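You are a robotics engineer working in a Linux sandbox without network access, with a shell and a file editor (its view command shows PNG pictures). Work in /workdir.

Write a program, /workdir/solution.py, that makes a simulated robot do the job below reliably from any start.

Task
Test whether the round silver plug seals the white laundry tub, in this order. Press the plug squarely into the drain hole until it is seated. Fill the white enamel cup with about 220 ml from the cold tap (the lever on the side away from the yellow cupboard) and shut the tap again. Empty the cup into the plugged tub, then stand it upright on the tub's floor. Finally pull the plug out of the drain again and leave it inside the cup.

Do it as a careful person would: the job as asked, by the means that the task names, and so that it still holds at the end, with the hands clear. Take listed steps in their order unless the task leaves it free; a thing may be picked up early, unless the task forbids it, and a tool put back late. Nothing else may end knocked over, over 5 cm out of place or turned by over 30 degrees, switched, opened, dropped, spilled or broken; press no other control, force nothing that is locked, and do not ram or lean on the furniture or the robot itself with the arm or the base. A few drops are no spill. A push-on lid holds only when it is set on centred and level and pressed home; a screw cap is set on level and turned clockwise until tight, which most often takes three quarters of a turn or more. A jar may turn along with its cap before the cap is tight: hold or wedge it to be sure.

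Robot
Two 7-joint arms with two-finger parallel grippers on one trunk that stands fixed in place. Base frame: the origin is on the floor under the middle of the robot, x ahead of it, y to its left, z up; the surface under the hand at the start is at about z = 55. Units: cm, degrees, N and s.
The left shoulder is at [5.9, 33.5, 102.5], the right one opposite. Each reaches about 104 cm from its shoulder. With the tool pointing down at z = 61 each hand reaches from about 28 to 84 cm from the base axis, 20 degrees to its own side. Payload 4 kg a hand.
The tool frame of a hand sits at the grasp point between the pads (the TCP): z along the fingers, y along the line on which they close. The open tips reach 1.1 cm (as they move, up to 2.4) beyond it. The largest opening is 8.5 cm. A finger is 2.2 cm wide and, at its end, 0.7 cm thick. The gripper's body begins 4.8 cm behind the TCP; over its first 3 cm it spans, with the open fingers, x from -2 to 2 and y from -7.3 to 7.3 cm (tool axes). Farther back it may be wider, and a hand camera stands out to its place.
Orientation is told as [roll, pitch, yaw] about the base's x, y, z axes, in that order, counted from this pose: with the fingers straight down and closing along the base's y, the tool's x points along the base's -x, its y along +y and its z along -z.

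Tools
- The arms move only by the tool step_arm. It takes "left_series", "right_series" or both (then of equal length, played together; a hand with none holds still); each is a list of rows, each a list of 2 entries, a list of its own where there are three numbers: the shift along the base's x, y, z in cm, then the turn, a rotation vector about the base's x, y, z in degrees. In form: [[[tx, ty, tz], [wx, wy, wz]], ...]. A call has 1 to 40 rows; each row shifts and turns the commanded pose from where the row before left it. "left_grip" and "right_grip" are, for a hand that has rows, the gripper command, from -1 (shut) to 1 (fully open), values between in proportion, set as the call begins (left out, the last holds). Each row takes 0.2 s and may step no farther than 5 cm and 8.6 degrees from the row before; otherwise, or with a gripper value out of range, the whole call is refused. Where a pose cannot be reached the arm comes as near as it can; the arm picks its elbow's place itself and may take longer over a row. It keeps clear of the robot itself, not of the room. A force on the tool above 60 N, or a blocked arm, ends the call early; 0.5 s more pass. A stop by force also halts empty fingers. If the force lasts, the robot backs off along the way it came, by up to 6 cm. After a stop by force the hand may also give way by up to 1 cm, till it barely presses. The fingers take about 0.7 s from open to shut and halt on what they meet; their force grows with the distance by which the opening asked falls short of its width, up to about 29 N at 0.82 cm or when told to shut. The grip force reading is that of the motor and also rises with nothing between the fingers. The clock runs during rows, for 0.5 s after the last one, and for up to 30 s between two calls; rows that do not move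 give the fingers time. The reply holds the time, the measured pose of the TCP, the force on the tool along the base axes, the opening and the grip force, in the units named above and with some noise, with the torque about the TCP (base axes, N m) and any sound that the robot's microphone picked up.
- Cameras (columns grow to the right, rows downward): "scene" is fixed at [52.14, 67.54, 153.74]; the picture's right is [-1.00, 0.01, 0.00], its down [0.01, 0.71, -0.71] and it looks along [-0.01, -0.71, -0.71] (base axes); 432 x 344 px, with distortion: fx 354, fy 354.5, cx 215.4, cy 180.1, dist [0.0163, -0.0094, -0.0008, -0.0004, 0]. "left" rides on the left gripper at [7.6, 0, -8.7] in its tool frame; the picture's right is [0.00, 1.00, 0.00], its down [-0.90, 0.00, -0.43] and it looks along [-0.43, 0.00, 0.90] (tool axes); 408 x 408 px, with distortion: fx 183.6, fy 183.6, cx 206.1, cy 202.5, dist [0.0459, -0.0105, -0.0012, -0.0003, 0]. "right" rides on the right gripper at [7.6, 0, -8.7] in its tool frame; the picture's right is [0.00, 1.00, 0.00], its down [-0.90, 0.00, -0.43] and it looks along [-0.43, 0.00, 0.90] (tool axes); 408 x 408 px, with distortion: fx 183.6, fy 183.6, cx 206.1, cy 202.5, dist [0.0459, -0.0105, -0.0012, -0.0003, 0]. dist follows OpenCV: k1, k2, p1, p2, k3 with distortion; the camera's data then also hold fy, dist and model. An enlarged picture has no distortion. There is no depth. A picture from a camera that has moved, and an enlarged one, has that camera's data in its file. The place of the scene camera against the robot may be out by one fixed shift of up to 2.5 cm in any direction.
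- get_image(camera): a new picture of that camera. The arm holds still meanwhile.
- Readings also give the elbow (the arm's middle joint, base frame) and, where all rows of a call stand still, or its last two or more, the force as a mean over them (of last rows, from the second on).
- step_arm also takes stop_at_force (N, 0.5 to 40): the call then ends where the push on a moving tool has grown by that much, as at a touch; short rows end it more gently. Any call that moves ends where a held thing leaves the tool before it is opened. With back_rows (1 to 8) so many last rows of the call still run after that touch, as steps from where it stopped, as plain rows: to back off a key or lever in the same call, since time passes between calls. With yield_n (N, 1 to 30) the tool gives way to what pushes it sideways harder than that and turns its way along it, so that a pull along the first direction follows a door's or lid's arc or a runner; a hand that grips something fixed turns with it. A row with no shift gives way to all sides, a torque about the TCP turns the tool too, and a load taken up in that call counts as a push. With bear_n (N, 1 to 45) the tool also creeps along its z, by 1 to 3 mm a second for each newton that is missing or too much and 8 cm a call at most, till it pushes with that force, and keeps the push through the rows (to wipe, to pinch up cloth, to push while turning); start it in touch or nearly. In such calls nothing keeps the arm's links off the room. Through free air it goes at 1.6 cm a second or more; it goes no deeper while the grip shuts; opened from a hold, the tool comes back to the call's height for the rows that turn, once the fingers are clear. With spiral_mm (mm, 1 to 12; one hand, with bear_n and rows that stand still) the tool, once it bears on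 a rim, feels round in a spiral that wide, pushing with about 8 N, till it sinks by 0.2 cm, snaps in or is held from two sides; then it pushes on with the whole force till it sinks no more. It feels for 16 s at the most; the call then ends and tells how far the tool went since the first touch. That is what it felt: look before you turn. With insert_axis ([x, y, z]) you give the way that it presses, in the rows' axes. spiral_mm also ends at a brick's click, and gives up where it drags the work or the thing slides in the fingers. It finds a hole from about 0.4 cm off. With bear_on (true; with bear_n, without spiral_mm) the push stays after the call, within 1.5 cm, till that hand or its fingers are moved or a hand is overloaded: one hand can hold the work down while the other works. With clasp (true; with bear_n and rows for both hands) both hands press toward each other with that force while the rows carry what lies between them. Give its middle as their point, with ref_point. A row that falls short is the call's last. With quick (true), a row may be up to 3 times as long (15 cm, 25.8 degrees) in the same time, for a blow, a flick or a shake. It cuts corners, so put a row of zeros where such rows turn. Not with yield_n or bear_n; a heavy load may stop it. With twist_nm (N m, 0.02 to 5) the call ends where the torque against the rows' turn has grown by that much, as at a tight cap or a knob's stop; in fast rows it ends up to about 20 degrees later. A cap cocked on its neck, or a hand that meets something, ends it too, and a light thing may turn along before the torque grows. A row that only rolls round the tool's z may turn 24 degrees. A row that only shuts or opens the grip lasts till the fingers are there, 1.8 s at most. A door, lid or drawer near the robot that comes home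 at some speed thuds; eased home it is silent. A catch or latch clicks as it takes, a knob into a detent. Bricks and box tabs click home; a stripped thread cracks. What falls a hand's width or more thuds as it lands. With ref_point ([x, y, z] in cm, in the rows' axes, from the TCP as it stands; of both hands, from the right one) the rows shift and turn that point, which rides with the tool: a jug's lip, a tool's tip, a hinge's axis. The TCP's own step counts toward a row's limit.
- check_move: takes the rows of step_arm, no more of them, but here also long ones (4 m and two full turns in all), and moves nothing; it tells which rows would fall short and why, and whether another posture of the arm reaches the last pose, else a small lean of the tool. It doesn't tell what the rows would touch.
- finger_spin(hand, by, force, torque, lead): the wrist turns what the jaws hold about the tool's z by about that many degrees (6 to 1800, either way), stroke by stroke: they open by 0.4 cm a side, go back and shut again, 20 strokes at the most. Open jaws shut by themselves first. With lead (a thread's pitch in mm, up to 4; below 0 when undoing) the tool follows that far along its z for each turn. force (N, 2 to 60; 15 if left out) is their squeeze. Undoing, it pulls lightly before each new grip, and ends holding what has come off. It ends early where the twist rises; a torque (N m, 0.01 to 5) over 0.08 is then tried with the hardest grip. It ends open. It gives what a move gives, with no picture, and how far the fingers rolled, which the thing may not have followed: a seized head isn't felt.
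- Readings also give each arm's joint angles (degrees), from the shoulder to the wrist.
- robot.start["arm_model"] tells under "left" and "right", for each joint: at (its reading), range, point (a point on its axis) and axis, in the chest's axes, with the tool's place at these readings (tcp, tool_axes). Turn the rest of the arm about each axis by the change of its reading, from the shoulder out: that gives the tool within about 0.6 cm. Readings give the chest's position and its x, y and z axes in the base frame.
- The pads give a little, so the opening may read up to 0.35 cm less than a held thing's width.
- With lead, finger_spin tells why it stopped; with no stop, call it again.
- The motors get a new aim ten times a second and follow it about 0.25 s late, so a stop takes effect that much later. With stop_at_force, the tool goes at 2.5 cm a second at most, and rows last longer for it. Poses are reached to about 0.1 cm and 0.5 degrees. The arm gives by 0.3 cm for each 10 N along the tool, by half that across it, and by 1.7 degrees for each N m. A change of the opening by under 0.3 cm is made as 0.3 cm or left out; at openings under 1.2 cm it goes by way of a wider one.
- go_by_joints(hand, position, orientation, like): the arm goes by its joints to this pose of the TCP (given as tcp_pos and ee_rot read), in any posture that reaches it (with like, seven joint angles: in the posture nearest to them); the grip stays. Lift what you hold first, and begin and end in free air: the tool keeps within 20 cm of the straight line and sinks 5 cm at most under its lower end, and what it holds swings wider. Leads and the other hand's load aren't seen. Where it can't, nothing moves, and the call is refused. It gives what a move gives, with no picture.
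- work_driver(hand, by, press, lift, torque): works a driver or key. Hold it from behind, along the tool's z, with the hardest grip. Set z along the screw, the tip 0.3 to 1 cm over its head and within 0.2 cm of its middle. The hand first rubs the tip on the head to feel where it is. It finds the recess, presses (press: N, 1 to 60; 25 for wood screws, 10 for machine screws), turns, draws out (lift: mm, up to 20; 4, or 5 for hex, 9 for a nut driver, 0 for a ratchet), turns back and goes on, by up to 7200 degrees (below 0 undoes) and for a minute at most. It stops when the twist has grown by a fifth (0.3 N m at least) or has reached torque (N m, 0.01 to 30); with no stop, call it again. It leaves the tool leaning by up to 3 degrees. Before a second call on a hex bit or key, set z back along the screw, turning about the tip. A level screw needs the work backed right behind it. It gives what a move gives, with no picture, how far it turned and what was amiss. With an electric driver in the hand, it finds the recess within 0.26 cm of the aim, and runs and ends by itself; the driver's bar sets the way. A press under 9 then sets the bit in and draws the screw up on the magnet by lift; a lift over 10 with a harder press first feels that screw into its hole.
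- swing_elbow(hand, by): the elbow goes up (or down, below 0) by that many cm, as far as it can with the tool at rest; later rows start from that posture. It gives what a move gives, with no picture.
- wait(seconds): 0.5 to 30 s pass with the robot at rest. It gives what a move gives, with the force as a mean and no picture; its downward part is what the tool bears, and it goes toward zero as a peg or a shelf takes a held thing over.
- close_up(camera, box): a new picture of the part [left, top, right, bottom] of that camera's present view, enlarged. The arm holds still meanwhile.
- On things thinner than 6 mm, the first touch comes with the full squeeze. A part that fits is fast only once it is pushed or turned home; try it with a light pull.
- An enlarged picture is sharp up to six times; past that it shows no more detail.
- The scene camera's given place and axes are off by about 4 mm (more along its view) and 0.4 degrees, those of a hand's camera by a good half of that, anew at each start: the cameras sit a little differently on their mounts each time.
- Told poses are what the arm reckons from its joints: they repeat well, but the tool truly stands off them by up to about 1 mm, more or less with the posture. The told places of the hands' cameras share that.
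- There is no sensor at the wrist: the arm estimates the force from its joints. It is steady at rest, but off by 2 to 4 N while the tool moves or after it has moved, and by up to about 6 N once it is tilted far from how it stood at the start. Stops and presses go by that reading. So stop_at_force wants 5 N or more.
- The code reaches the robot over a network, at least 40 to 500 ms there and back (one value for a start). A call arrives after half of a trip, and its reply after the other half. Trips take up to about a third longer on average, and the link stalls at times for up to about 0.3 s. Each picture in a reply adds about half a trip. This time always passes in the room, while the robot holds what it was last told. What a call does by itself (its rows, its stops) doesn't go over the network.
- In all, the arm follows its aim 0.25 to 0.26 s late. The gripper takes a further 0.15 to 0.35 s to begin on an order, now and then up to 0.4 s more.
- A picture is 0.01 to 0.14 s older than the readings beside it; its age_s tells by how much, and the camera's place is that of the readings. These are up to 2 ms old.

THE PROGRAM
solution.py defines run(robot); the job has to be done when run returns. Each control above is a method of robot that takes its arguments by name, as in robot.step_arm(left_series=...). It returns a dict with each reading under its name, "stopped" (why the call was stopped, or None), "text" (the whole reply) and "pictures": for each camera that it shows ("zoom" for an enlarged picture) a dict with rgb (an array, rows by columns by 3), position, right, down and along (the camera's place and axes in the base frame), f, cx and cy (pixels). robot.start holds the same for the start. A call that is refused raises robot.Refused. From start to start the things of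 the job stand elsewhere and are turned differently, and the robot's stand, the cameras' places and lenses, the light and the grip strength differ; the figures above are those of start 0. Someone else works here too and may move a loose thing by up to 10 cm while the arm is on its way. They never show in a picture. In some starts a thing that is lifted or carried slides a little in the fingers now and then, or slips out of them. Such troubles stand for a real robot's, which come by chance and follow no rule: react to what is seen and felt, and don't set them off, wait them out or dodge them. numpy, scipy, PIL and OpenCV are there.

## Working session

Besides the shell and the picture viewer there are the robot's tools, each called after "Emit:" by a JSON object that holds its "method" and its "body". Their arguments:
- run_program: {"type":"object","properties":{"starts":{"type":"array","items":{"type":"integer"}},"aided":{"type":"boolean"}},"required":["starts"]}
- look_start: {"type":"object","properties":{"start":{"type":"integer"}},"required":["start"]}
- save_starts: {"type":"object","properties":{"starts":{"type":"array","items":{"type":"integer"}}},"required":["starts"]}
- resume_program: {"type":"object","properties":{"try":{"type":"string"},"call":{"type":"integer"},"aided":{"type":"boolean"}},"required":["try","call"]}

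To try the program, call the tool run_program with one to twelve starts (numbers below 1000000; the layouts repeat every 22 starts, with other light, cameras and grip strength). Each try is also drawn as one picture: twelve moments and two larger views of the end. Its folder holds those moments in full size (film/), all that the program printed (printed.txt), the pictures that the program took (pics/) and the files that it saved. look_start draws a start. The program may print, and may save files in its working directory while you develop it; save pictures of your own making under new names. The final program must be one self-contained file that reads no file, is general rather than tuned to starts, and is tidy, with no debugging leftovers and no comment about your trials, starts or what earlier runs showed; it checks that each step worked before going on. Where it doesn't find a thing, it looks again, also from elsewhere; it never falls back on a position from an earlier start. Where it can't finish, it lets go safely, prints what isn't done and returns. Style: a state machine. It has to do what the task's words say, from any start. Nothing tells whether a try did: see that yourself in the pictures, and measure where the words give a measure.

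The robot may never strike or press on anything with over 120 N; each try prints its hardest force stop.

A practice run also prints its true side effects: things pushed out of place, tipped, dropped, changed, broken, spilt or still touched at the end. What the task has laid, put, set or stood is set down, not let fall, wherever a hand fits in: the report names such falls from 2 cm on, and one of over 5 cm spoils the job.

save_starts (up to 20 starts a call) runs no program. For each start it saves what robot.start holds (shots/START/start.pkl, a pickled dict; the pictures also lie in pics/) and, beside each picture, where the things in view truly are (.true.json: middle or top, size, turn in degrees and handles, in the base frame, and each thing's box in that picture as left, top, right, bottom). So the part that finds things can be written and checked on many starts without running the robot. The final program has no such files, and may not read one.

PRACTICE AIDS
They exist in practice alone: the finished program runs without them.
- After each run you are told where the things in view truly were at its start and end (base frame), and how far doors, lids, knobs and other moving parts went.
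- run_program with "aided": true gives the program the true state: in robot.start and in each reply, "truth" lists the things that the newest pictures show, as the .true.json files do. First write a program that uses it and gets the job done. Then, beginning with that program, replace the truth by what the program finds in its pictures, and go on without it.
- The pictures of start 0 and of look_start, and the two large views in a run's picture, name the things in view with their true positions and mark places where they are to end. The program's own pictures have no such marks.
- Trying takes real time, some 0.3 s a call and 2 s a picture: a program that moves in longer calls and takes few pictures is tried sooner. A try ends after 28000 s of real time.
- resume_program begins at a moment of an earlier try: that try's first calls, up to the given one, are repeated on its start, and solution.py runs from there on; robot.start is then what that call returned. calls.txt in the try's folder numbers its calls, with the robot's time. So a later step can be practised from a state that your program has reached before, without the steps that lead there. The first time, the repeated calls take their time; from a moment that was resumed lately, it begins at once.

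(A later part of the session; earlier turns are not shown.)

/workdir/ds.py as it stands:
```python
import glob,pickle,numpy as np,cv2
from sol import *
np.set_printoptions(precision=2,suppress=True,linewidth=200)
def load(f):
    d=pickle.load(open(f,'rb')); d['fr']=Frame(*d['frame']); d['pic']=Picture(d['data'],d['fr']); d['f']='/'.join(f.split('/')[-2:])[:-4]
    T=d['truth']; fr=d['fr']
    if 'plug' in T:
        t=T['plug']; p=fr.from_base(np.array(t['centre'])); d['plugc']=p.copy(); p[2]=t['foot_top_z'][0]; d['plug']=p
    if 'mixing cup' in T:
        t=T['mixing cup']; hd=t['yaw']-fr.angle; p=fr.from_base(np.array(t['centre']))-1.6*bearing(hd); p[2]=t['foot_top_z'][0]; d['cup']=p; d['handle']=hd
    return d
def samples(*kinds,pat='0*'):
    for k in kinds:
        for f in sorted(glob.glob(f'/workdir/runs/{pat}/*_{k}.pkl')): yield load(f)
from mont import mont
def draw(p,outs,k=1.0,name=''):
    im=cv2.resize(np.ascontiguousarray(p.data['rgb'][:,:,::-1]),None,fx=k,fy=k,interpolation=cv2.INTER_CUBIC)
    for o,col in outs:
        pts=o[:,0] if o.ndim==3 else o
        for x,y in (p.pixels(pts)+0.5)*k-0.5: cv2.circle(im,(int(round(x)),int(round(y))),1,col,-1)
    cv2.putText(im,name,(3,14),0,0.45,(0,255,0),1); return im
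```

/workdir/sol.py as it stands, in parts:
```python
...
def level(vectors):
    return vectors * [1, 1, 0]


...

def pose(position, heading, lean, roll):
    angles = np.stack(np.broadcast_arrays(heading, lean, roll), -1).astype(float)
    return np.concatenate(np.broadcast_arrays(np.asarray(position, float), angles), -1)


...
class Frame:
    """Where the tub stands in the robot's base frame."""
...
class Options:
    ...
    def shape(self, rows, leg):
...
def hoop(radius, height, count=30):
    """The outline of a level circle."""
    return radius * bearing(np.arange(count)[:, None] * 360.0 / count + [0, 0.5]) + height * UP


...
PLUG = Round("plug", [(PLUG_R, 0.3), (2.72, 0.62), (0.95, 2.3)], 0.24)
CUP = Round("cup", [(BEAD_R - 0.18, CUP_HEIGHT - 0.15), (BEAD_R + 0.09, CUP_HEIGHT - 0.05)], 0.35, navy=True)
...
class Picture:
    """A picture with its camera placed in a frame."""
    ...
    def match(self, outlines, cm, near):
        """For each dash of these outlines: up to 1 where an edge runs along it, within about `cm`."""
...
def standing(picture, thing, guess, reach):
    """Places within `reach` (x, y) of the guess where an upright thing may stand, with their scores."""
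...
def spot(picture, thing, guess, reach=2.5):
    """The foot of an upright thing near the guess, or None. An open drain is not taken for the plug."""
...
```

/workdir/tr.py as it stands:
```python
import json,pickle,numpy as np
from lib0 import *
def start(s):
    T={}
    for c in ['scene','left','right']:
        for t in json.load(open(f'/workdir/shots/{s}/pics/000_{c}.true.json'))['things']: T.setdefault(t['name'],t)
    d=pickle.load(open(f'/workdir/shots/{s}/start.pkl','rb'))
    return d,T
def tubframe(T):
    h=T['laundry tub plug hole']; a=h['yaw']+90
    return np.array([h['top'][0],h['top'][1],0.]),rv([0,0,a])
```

```bash
cd /workdir && ls runs/025_start100 && ls runs/025_start100/pics | head -60 && sed -n 1,50p runs/025_start100/calls.txt | cut -c1-260
```

```text
calls.txt
film
film.png
pics
printed.txt
solution.py
000_left.json
000_left.png
000_right.json
000_right.png
000_scene.json
000_scene.png
009_zoom.json
009_zoom.png
010_zoom.json
010_zoom.png
011_zoom.json
011_zoom.png
014_zoom.json
014_zoom.png
015_zoom.json
015_zoom.png
019_zoom.json
019_zoom.png
020_zoom.json
020_zoom.png
032_zoom.json
032_zoom.png
043_zoom.json
043_zoom.png
044_zoom.json
044_zoom.png
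048_zoom.json
048_zoom.png
059_zoom.json
059_zoom.png
072_zoom.json
072_zoom.png
085_zoom.json
085_zoom.png
099_zoom.json
099_zoom.png
104_zoom.json
104_zoom.png
117_zoom.json
117_zoom.png
130_zoom.json
130_zoom.png
133_zoom.json
133_zoom.png
136_zoom.json
136_zoom.png
140_zoom.json
140_zoom.png
142_zoom.json
142_zoom.png
145_zoom.json
145_zoom.png
147_zoom.json
147_zoom.png
150_zoom.json
150_zoom.png
152_zoom.json
152_zoom.png
154_zoom.json
154_zoom.png
1 7.1 s go_by_joints
2 10.3 s go_by_joints
3 13.2 s step_arm
4 15.8 s go_by_joints
5 18.4 s go_by_joints
6 18.8 s close_up
7 19.3 s close_up
8 19.9 s close_up
9 24.3 s go_by_joints
10 24.7 s close_up
11 25.4 s close_up
12 28.0 s go_by_joints
13 30.5 s go_by_joints
14 30.8 s close_up
15 31.3 s close_up
16 39.0 s go_by_joints
17 41.1 s go_by_joints
18 43.2 s go_by_joints
19 45.4 s step_arm
20 47.3 s go_by_joints
21 49.1 s go_by_joints
22 50.8 s go_by_joints
23 52.5 s go_by_joints
24 52.9 s close_up
25 58.5 s step_arm
26 60.5 s step_arm
27 62.6 s step_arm
28 67.3 s step_arm
29 70.0 s step_arm
30 73.5 s go_by_joints
31 76.3 s go_by_joints
32 76.6 s close_up
33 77.2 s close_up
34 84.6 s step_arm
35 88.7 s go_by_joints
36 89.1 s close_up
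37 94.7 s step_arm
38 96.8 s step_arm
39 98.2 s step_arm
40 100.6 s step_arm
41 103.7 s step_arm
42 107.1 s step_arm
43 109.1 s step_arm
44 109.5 s close_up
45 110.9 s step_arm
46 115.8 s step_arm
47 117.2 s step_arm
48 118.4 s step_arm
49 119.7 s step_arm
50 120.7 s step_arm
```

View /workdir/runs/025_start100/film.png

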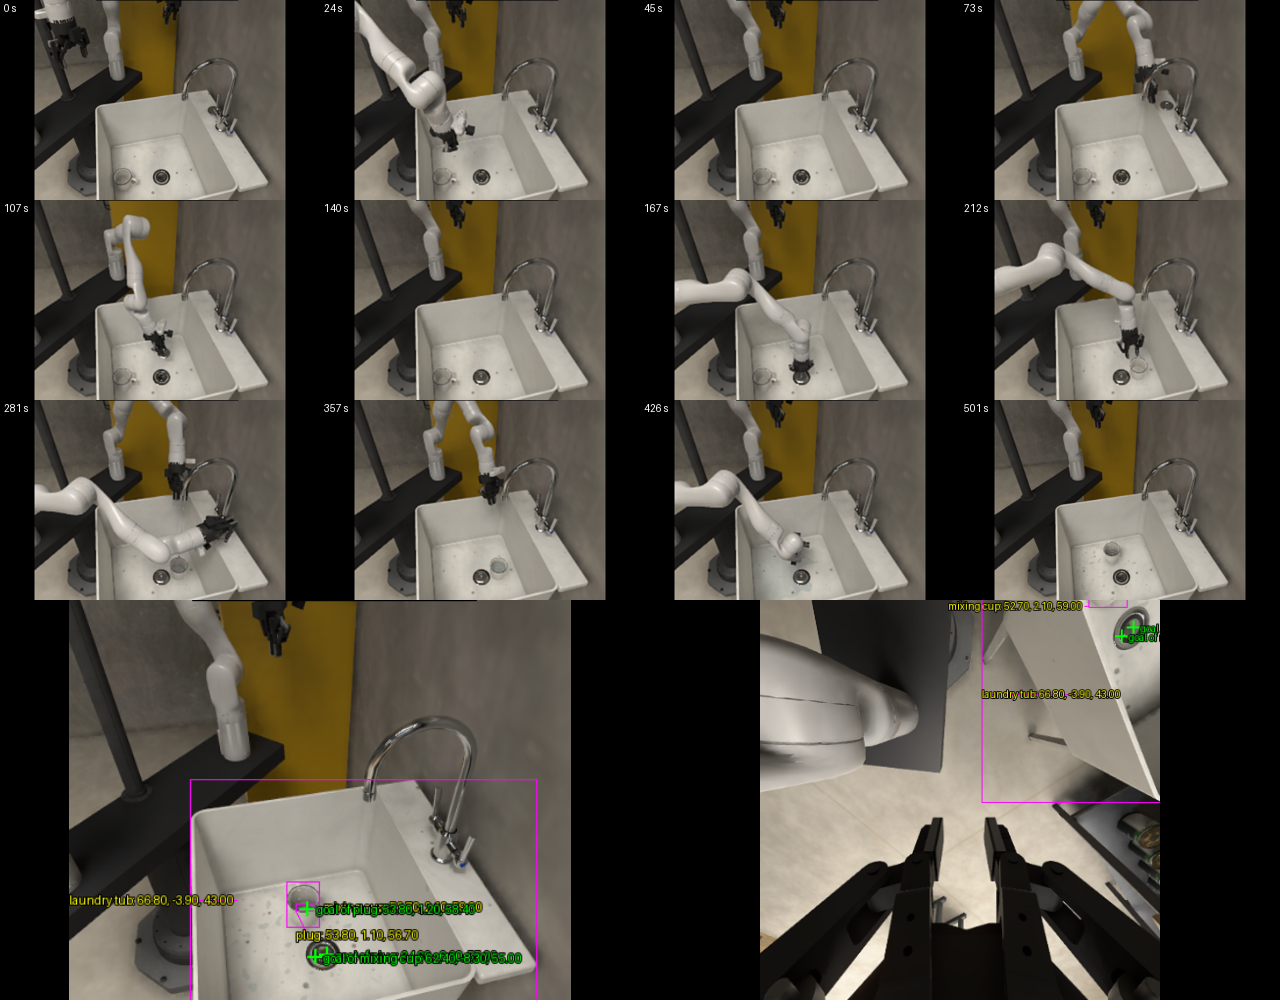

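```bash
cd /workdir && cat > pz.py <<'E'
import sys,glob,json,numpy as np,cv2
sys.path.insert(0,'/workdir')
import sol
from sol import *
# print where the plug is seen in each of the first pictures of a run (base frame)
for run,guess in ((sys.argv[1],eval(sys.argv[2])),):
    ims=[]
    for f in sorted(glob.glob('runs/%s/pics/*_zoom.png'%run))[:int(sys.argv[3])]:
        d=json.load(open(f[:-3]+'json')); 
        d['rgb']=cv2.imread(f)[:,:,::-1]
        for a,b in(('position','position'),('along','along')): pass
        try: p=Picture(d,Frame())
        except KeyError: print(d.keys()); break
        r=standing(p,PLUG,np.array(guess),(11,11))[0]
        print(f,r[0].round(1),round(r[1],2))
        im=cv2.resize(cv2.imread(f),(300,300)); cv2.putText(im,f[-12:-9],(5,20),0,.7,(0,255,0),2); ims.append(im)
    while len(ims)%5: ims.append(ims[0]*0)
    cv2.imwrite('v/pz_%s.png'%run,np.vstack([np.hstack(ims[i:i+5]) for i in range(0,len(ims),5)]))
E
cat runs/025_start100/pics/032_zoom.json | head -40; python3 pz.py 025_start100 "[77.4,21.8,86.]" 12
```

```text
{"position": [73.31, 22.25, 110.38], "right": [-0.1194, -0.9928, 0.0026], "down": [-0.9899, 0.1188, -0.0776], "along": [0.0767, -0.0119, -0.997], "f": 633.0, "cx": 205.9, "cy": 264.9, "age_s": 0.112}runs/025_start100/pics/009_zoom.png [65.6 10.  86. ] 0.0
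runs/025_start100/pics/010_zoom.png [65.6 10.  86. ] 0.0
runs/025_start100/pics/011_zoom.png [65.6 10.  86. ] 0.0
runs/025_start100/pics/014_zoom.png [65.6 10.  86. ] 0.0
runs/025_start100/pics/015_zoom.png [65.6 10.  86. ] 0.0
runs/025_start100/pics/019_zoom.png [77.3 21.8 86. ] 0.36
runs/025_start100/pics/020_zoom.png [77.4 21.7 86. ] 0.42
runs/025_start100/pics/032_zoom.png [77.5 21.9 86. ] 0.61
runs/025_start100/pics/043_zoom.png [72.4 23.4 86. ] 0.49
runs/025_start100/pics/044_zoom.png [72.5 23.4 86. ] 0.68
runs/025_start100/pics/048_zoom.png [72.7 23.5 86. ] 0.72
runs/025_start100/pics/059_zoom.png [65.6 10.  86. ] 0.0
```

```bash
cd /workdir && python3 pz.py 025_start106 "[85.7,11.9,86.]" 12; python3 pz.py 025_start109 "[37.6,65.5,86.]" 14; cat > mg.py <<'E'
import sys,cv2,numpy as np
ims=[cv2.imread(f) for f in sys.argv[2:]]; w=max(i.shape[1] for i in ims)
cv2.imwrite(sys.argv[1],np.vstack([np.pad(i,((0,6),(0,w-i.shape[1]),(0,0))) for i in ims]))
E
python3 - <<'E'
import cv2,numpy as np
a=[cv2.imread('/workdir/v/pz_025_start%d.png'%s)[300:600] for s in (100,106,109)]
cv2.imwrite('/workdir/v/a.png',np.vstack(a))
E
```

```text
runs/025_start106/pics/007_zoom.png [79.   0.2 86. ] 0.12
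runs/025_start106/pics/008_zoom.png [73.9  0.1 86. ] 0.0
runs/025_start106/pics/009_zoom.png [73.9  0.1 86. ] 0.0
runs/025_start106/pics/013_zoom.png [73.9  0.1 86. ] 0.0
runs/025_start106/pics/014_zoom.png [73.9  0.1 86. ] 0.0
runs/025_start106/pics/017_zoom.png [85.9 11.9 86. ] 0.4
runs/025_start106/pics/018_zoom.png [85.9 11.8 86. ] 0.37
runs/025_start106/pics/032_zoom.png [86.  11.9 86. ] 0.54
runs/025_start106/pics/041_zoom.png [88.1 17.4 86. ] 0.38
runs/025_start106/pics/042_zoom.png [88.1 17.3 86. ] 0.43
runs/025_start106/pics/046_zoom.png [87.9 17.2 86. ] 0.5
runs/025_start106/pics/057_zoom.png [73.9  0.1 86. ] 0.0
runs/025_start109/pics/009_zoom.png [25.8 53.7 86. ] 0.0
runs/025_start109/pics/010_zoom.png [25.8 53.7 86. ] 0.0
runs/025_start109/pics/011_zoom.png [25.8 53.7 86. ] 0.0
runs/025_start109/pics/014_zoom.png [25.8 53.7 86. ] 0.0
runs/025_start109/pics/015_zoom.png [25.8 53.7 86. ] 0.0
runs/025_start109/pics/021_zoom.png [37.6 65.4 86. ] 0.52
runs/025_start109/pics/022_zoom.png [37.6 65.4 86. ] 0.64
runs/025_start109/pics/029_zoom.png [25.8 53.7 86. ] 0.0
runs/025_start109/pics/043_zoom.png [25.8 53.7 86. ] 0.0
runs/025_start109/pics/051_zoom.png [37.6 65.4 86. ] 0.6
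runs/025_start109/pics/062_zoom.png [42.9 66.1 86. ] 0.43
runs/025_start109/pics/063_zoom.png [42.9 66.1 86. ] 0.46
runs/025_start109/pics/068_zoom.png [42.9 66.  86. ] 0.57
runs/025_start109/pics/078_zoom.png [25.8 53.7 86. ] 0.0
```

View /workdir/v/a.png

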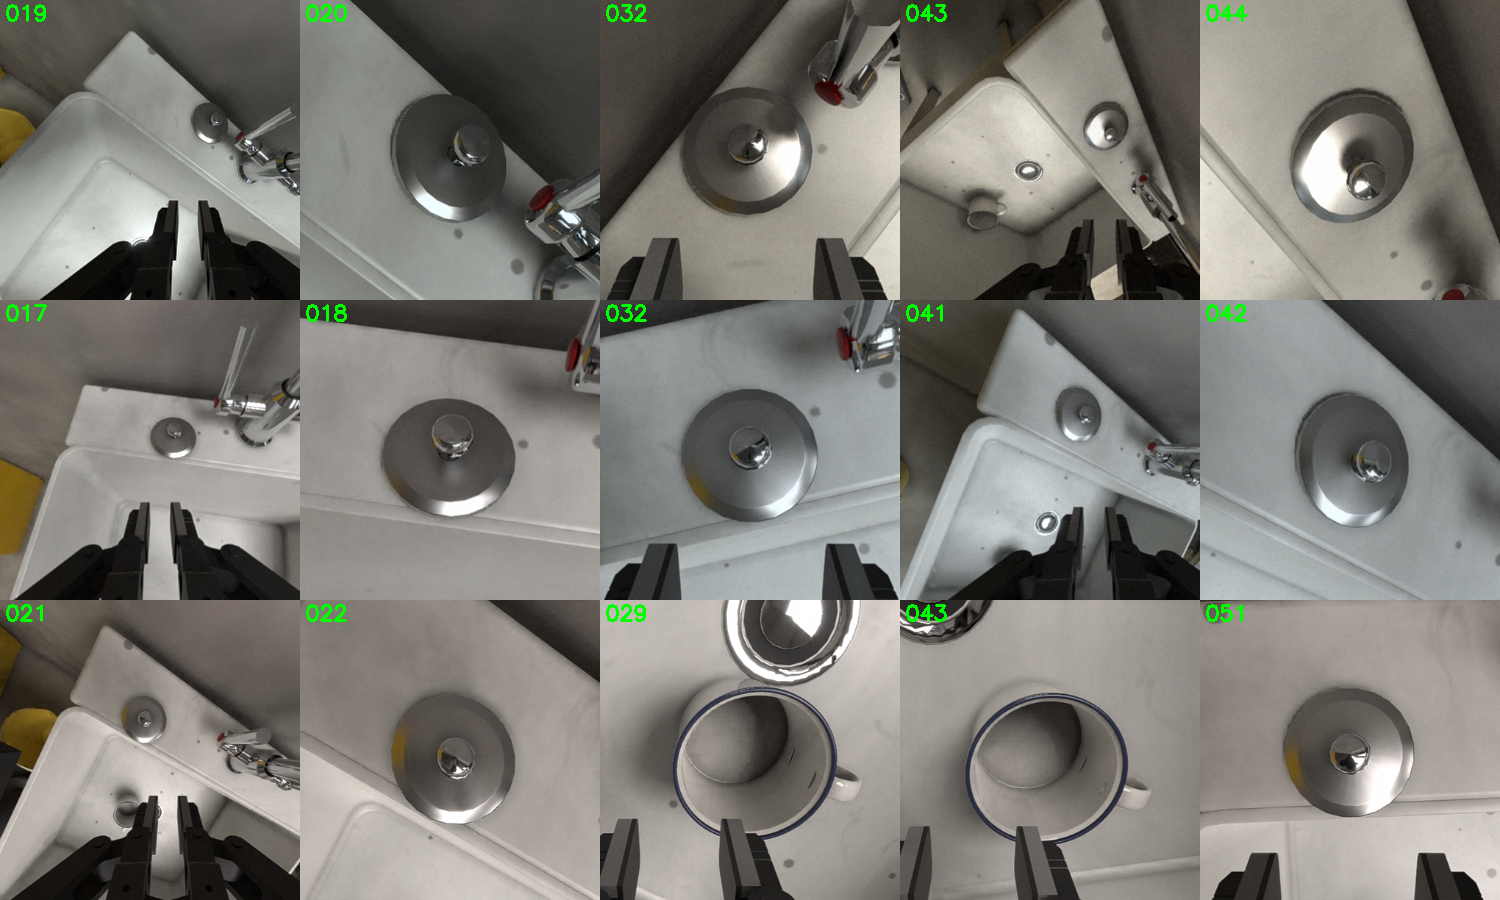

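```bash
cd /workdir && cat > last.py <<'E'
import sys,glob,cv2,numpy as np
run,a,b=sys.argv[1],int(sys.argv[2]),int(sys.argv[3]) if len(sys.argv)>3 else None
ims=[]
for f in sorted(glob.glob('runs/%s/pics/*_zoom.png'%run))[a:b]:
    im=cv2.resize(cv2.imread(f),(300,300),interpolation=cv2.INTER_AREA); cv2.putText(im,f[-12:-9],(5,20),0,.7,(0,255,0),2); ims.append(im)
while len(ims)%5: ims.append(ims[0]*0)
cv2.imwrite('v/a.png',np.vstack([np.hstack(ims[i:i+5]) for i in range(0,len(ims),5)]))
E
python3 last.py 025_start111 -15
```

```text
(no output)
```

View /workdir/v/a.png

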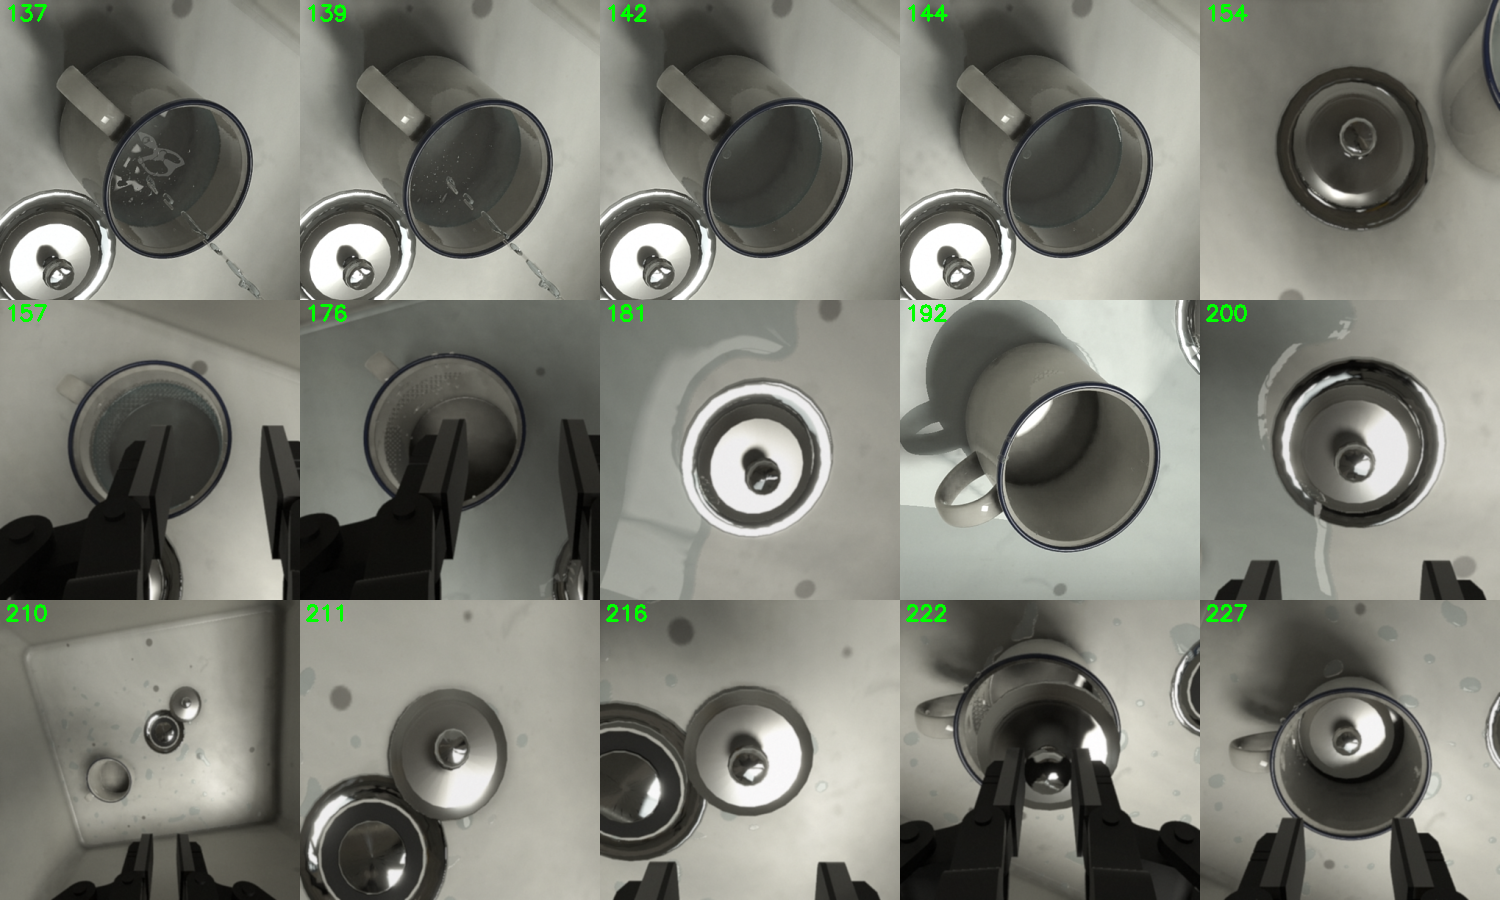

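```bash
cd /workdir && python3 - <<'E'
import cv2,numpy as np
a=[cv2.resize(cv2.imread('/workdir/runs/025_start109/pics/%s_zoom.png'%s),None,fx=1.7,fy=1.7,interpolation=cv2.INTER_CUBIC) for s in ('029','043')]
cv2.imwrite('/workdir/v/a.png',np.hstack(a))
E
cat shots/0/pics/*right.true.json | head -60
```

```text
{"time_s": 0.0, "things": [{"name": "plug", "centre": [77.6, 10.1, 87.3], "size": [6.8, 6.8, 2.7], "yaw": -138.0, "tilt": 0, "foot_top_z": [86.0, 88.7], "handles": [[77.6, 10.1, 88.2]]}, {"name": "laundry tub plug hole", "top": [51.3, 0.0, 55.0], "size": [2.4, 2.4], "yaw": -90.0}, {"name": "mixing cup", "centre": [58.4, -11.0, 59.0], "size": [11.8, 8.6, 8.0], "yaw": -158.0, "tilt": 0, "foot_top_z": [55.0, 63.0], "handles": [[53.1, -13.1, 60.1]], "box": [220, 173, 246, 206]}, {"name": "laundry tub", "centre": [54.4, 0.0, 43.0], "size": [56.0, 61.3, 86.0], "yaw": -90.0, "tilt": 0, "foot_top_z": [0.0, 86.0], "box": [157, 35, 416, 303]}, {"name": "laundry tub inside", "top": [48.3, 0.0, 55.0], "size": [50.4, 43.4], "yaw": -90.0}, {"name": "tap spout", "centre": [70.7, 0.0, 113.0], "handles": [[59.5, 0.0, 109.3]], "moves": "turns", "axis": [0.0, 0.0, 1.0], "pivot": [78.5, 0.0, 95.0], "now": 0.0, "shut_open": [0.0, 60.0], "box": [284, 316, 352, 336]}, {"name": "hot tap", "centre": [78.5, 6.4, 93.1], "handles": [[78.5, 7.2, 97.5]], "moves": "turns", "axis": [0.0, -1.0, 0.0], "pivot": [78.5, 4.1, 91.0], "now": 0.0, "shut_open": [0.0, 85.0]}, {"name": "cold tap", "centre": [78.5, -6.4, 93.1], "handles": [[78.5, -7.2, 97.5]], "moves": "turns", "axis": [0.0, -1.0, 0.0], "pivot": [78.5, -4.1, 91.0], "now": -0.0, "shut_open": [0.0, 85.0], "box": [254, 299, 269, 327]}]}
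```

View /workdir/v/a.png

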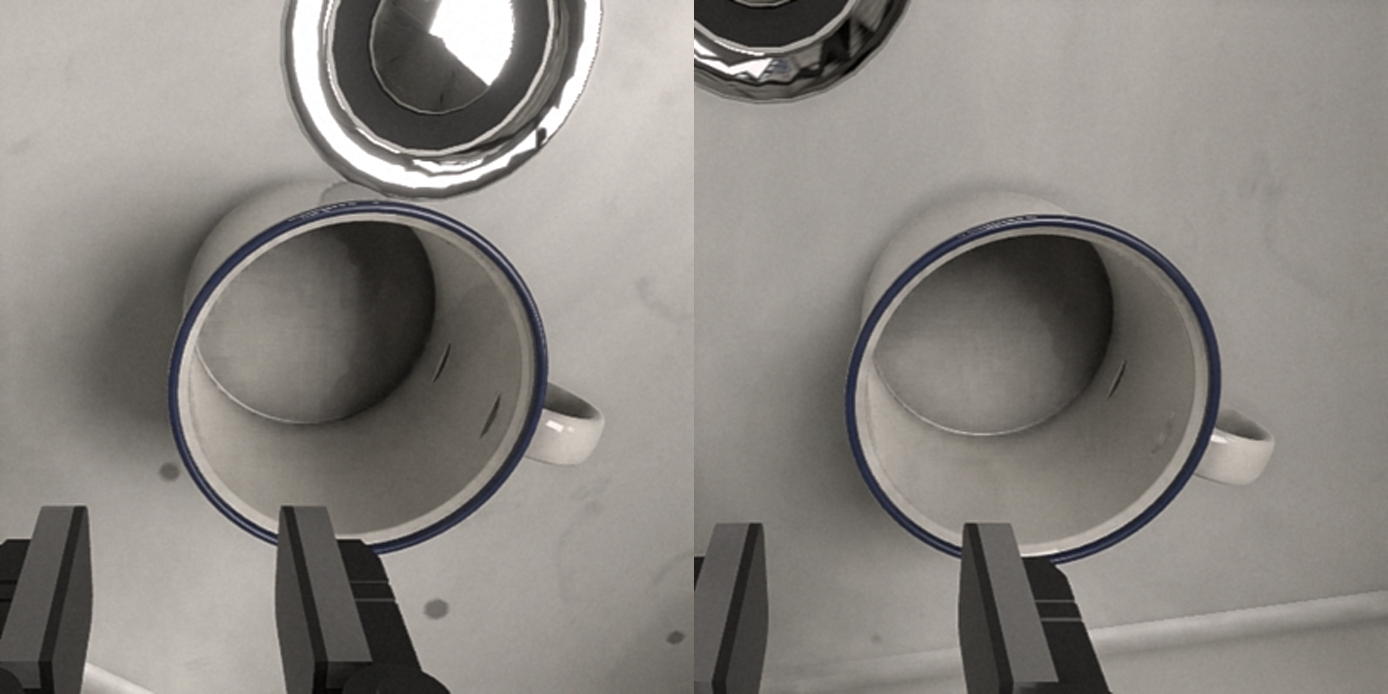

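```bash
cd /workdir && head -c 900 m1.py m2.py m3.py m4.py; grep -h "water\|STATE fill" runs/022_start26/log.txt; ls runs
```

```text
==> m1.py <==
from ds import *
def rz(items,R,Z):
    M=[]
    for pic,c in items:
        o=np.array([[hoop(r,z,60) for r in R] for z in Z])+c
        M.append(pic.match(o,0.03).mean(-1))
    return np.mean(M,0)
def fit(pic,c,out):
    v,s=search(lambda v,b:pic.match(out+np.c_[v,np.full(len(v),c[2])][:,None,None],b).mean(1),c[:2],(.8,.8),(.2,.2),0.04)
    return np.r_[v,c[2]],s
def peaks(M,R,Z,th=0.3):
    P=(M>=ndimage.maximum_filter(M,5))&(M>th)
    for i,j in zip(*np.nonzero(P)): print('   r %.2f z %.2f s %.2f'%(R[j],Z[i],M[i,j]))
if __name__=='__main__':
    R=np.arange(0.3,5,0.025);Z=np.arange(-0.6,3.2,0.05); ims=[]
    for name,sel,out in (('deck',lambda d:d['plug'][2]>80,hoop(3.4,0.2)),('drain',lambda d:d['plug'][2]<60 and np.hypot(*d['plug'][:2])<0.3,hoop(4.5,0))):
        it=[]
        for d in samples('plug'):
            if not sel(d) or np.hypot(*(d['plug']-d['guess'])[:2])>1: continue
  
==> m2.py <==
from ds import *
from tr import start
# mean top views of edges at the rim's height and the floor
g=np.stack(np.meshgrid(np.arange(-32,38,0.1),np.arange(-32,32,0.1)),-1)
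out=[]
for z in (DECK,FLOOR):
    acc=0
    for s in range(40):
        d,T=start(s); h=T['laundry tub plug hole']; fr=Frame(h['top'][0],h['top'][1],h['yaw']+90)
        for c in ('left','right'):
            p=Picture(d['pictures'][c],fr); p.edges(1)
            acc=acc+p.sample(np.abs(p.fields[0]),np.dstack([g,np.full(g.shape[:2],z)]))
    out.append(acc/80)
    a=acc/80; xs=g[0,:,0]; ys=g[:,0,1]
    px=a[np.abs(ys)<18].mean(0); py=a[:,(xs>-18)&(xs<12)].mean(1); pd=a[:,(xs>24)&(xs<32)].mean(1)
    for n,pr,t in (('x',px,xs),('y',py,ys),('deck y',pd,ys)):
        k=(pr>=ndimage.maximum_filter(pr,5))&(pr>0.1); print(z,n,list(zip(t[k].round(1),pr[k].round(2))))
cv2.imwrite('v/o.png',np.uint8(np.clip(np.hstack(out)*600,0,2
==> m3.py <==
from ds import *
from tr import start
import re,time
for d in samples('floor'):
    s=int(re.search(r'start(\d+)',d['f']).group(1)); st,T=start(s)
    dk=load(glob.glob('runs/'+d['f'].split('/')[0]+'/*_deck.pkl')[0])
    P=[Picture(st['pictures'][c],d['fr']) for c in('left','right')]
    t=time.time()
    print(d['f'],[ (lambda r:(r[0],round(r[1],2)))(tub_in(q,np.array([.4,-.7,1.3]),(2,2,4),0.5)) for q in ([d['pic']],[d['pic'],dk['pic']],P,P+[d['pic']],P+[d['pic'],dk['pic']])],'%.1f'%(time.time()-t))

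==> m4.py <==
from ds import *
from m1 import peaks
def blue(pic):
    r,g,b=np.moveaxis(pic.rgb+8,-1,0); return np.log(b/r)
R=np.arange(3.5,5,0.025);Z=np.arange(7,9,0.05); M=[];B=[];H=[];HT=[]
rr,zz=np.meshgrid(np.arange(3,9.5,0.05),np.arange(0,9,0.05))
r2,yy=np.meshgrid(np.arange(3,9.5,0.05),np.arange(-2,2,0.05))
for d in samples('cup','water'):
    if np.hypot(*(d['cup']-d['guess'])[:2])>2 or d['truth']['mixing cup']['n']<d['n']: continue
    if d['kind']=='water' and d['n']%7: continue
    p=d['pic']; bl=cv2.GaussianBlur(blue(p),(0,0),1.5)
    v,s=search(lambda v,b:p.sample(bl,ring(4.33,60)+np.c_[v,np.full(len(v),63.)][:,None]).mean(1),d['cup'][:2],(1,1),(.2,.2),0.02)
    c=np.r_[v,55]; print(d['f'],c-d['cup'],round(s,2),round(float(np.median(bl)),2))
    M.append(p.match(np.array([[hoop(r,z,60) for r in R] for z in Z])+c,0.03,c).mean(-1))
    B.append(p.sample(bl,np.array([[ring(r,60)+z*UP for r STATE fill_cup t152 #75 ('plug', array([-0.21, -0.33, 55.  ]), 0) ('cup', array([ 9.36,  0.21, 55.  ]), 0)
  water 0 t 172.8 taps [0.0, 0.0, 0.0]
  water 0 t 177.6 taps [0.2, 0.0, 0.0]
  water 10 t 186.4 taps [6.9, 0.0, 0.0]
  water 43 t 195.9 taps [7.7, 0.0, 0.0]
  water 74 t 204.6 taps [7.8, 0.0, 0.0]
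  water 108 t 213.3 taps [7.9, 0.0, 0.0]
  water 143 t 222.1 taps [8.1, 0.0, 0.0]
  water 177 t 230.8 taps [8.2, 0.0, 0.0]
  water 198 t 236.7 taps [8.2, 0.0, 0.0]
  water 213 t 239.5 taps [8.3, 0.0, 0.0]
  water 217 t 244.0 taps [-0.0, 0.0, 0.0]
  water 217 t 248.8 taps [-0.0, 0.0, 0.0]
  water 0 t 344.4 taps [0.1, 0.0, 0.0]
003_start0
004_start3
005_start3
006_start3
007_start3
008_start3
009_start3
010_start3
011_start3
012_start13
013_start3
014_start3
015_start3
016_start18
017_start1
018_start3
019_start10
019_start16
019_start21
019_start6
020_start0
020_start10
020_start13
020_start16
020_start2
020_start20
020_start21
020_start4
020_start5
020_start7
020_start8
020_start9
021_start1
021_start11
021_start12
021_start14
021_start15
021_start17
021_start18
021_start19
021_start20
021_start21
021_start3
021_start6
022_start19
022_start20
022_start21
022_start22
022_start24
022_start26
022_start27
022_start29
022_start3
022_start30
022_start31
022_start32
023_start26
024_start26
025_start100
025_start101
025_start102
025_start103
025_start104
025_start105
025_start106
025_start107
025_start108
025_start109
025_start110
025_start111
```

```bash
cd /workdir && cat > w1.py <<'E'
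import glob,pickle,sys
from sol import *
# inner floor circle of the empty cup: radius and height from many views
R=np.arange(3.0,4.4,0.025);Z=np.arange(-0.2,1.6,0.05); M=[]
for f in sorted(glob.glob('runs/022_start*/*_spotcup.pkl')):
    d=pickle.load(open(f,'rb'))
    if d['n']>75: continue
    p=Picture(d['data'],Frame(*d['frame'])); c=spot(p,CUP,d['guess'])
    if c is None: continue
    o=np.array([[hoop(r,z,90) for r in R] for z in Z])+c
    m=p.match(o,0.03,c)
    pts=o[...,0,:]; rays=pts-p.position; at=p.position+rays*(c[2]+8-p.position[2])/rays[...,2:]
    vis=np.linalg.norm(level(at-c),axis=-1)<3.7
    M.append(((m*vis).sum(-1),vis.sum(-1)))
S=sum(a for a,b in M)/sum(b for a,b in M); print(len(M))
P=(S>=ndimage.maximum_filter(S,5))&(S>0.1)
for i,j in zip(*np.nonzero(P)): print('r %.2f z %.2f s %.2f'%(R[j],Z[i],S[i,j]))
cv2.imwrite('v/a.png',cv2.resize(np.uint8(np.clip(S/S.max(),0,1)*255)[::-1],None,fx=8,fy=16,interpolation=0))
E
python3 w1.py; grep -h -A400 "STATE fill" runs/022_start26/log.txt | grep -B400 -m1 "STATE check_plug" | grep -v spot | cut -c1-140
```

```text
29
r 3.95 z 0.35 s 0.58
STATE fill_cup t152 #75 ('plug', array([-0.21, -0.33, 55.  ]), 0) ('cup', array([ 9.36,  0.21, 55.  ]), 0)
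   #76 t154 r [ 5.95  1.81 72.72] F [-0.1  0.1  1.2] w 4.0   
  engage fill_cup right #78 cpu 0.5 key [ 26.28  -7.36  97.68   9.65  79.27 180.  ] q [   4.   59.  -10.   69. -106.   44.  133.]
   #79 t162 l [  1.28  61.12 112.4 ] F [-0.9  0.6  0.2] w 1.51   
  engage fill_cup left #81 cpu 0.2 key [  8.93  19.38  94.79 -93.94  32.61  54.19] q [ -1.  24. -15. 106. -31.  27. -63.]
   #82 t171 r [26.33 -7.41 97.56] F [-0.1 -0.7  0.4] w 4.0 {'stop_at_force': 10}  
   #83 t173 r [26.27 -7.38 97.69] F [ 0.1 -0.2  0.8] w 1.48   
  water 0 t 172.8 taps [0.0, 0.0, 0.0]
  water 0 t 177.6 taps [0.2, 0.0, 0.0]
   #87 t179 r [25.58 -7.37 97.51] F [ 2.4 -0.6  0.1] w 1.51   
  water 10 t 186.4 taps [6.9, 0.0, 0.0]
   #90 t187 r [25.44 -7.37 97.48] F [0.7 0.6 0. ] w 1.48   
  water 43 t 195.9 taps [7.7, 0.0, 0.0]
  water 74 t 204.6 taps [7.8, 0.0, 0.0]
  water 108 t 213.3 taps [7.9, 0.0, 0.0]
  water 143 t 222.1 taps [8.1, 0.0, 0.0]
  water 177 t 230.8 taps [8.2, 0.0, 0.0]
  water 198 t 236.7 taps [8.2, 0.0, 0.0]
  water 213 t 239.5 taps [8.3, 0.0, 0.0]
   #105 t241 r [26.16 -7.36 97.63] F [-5.1  3.4  0.3] w 1.48   
   #106 t244 r [26.41 -7.34 97.66] F [-19.8   7.8   1.9] w 1.48 {'bear_n': 20}  
  water 217 t 244.0 taps [-0.0, 0.0, 0.0]
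  water 217 t 248.8 taps [-0.0, 0.0, 0.0]
   #110 t251 r [26.43 -7.34 97.65] F [ 1.  -0.3 -0.7] w 4.03   
   #111 t254 r [19.26 -8.8  99.14] F [ 0.4 -0.4 -0.5] w 4.03   
STATE check_plug t254 #111 ('plug', array([-0.21, -0.33, 55.  ]), 0) ('cup', array([ 9.36,  0.21, 55.  ]), 0)
```

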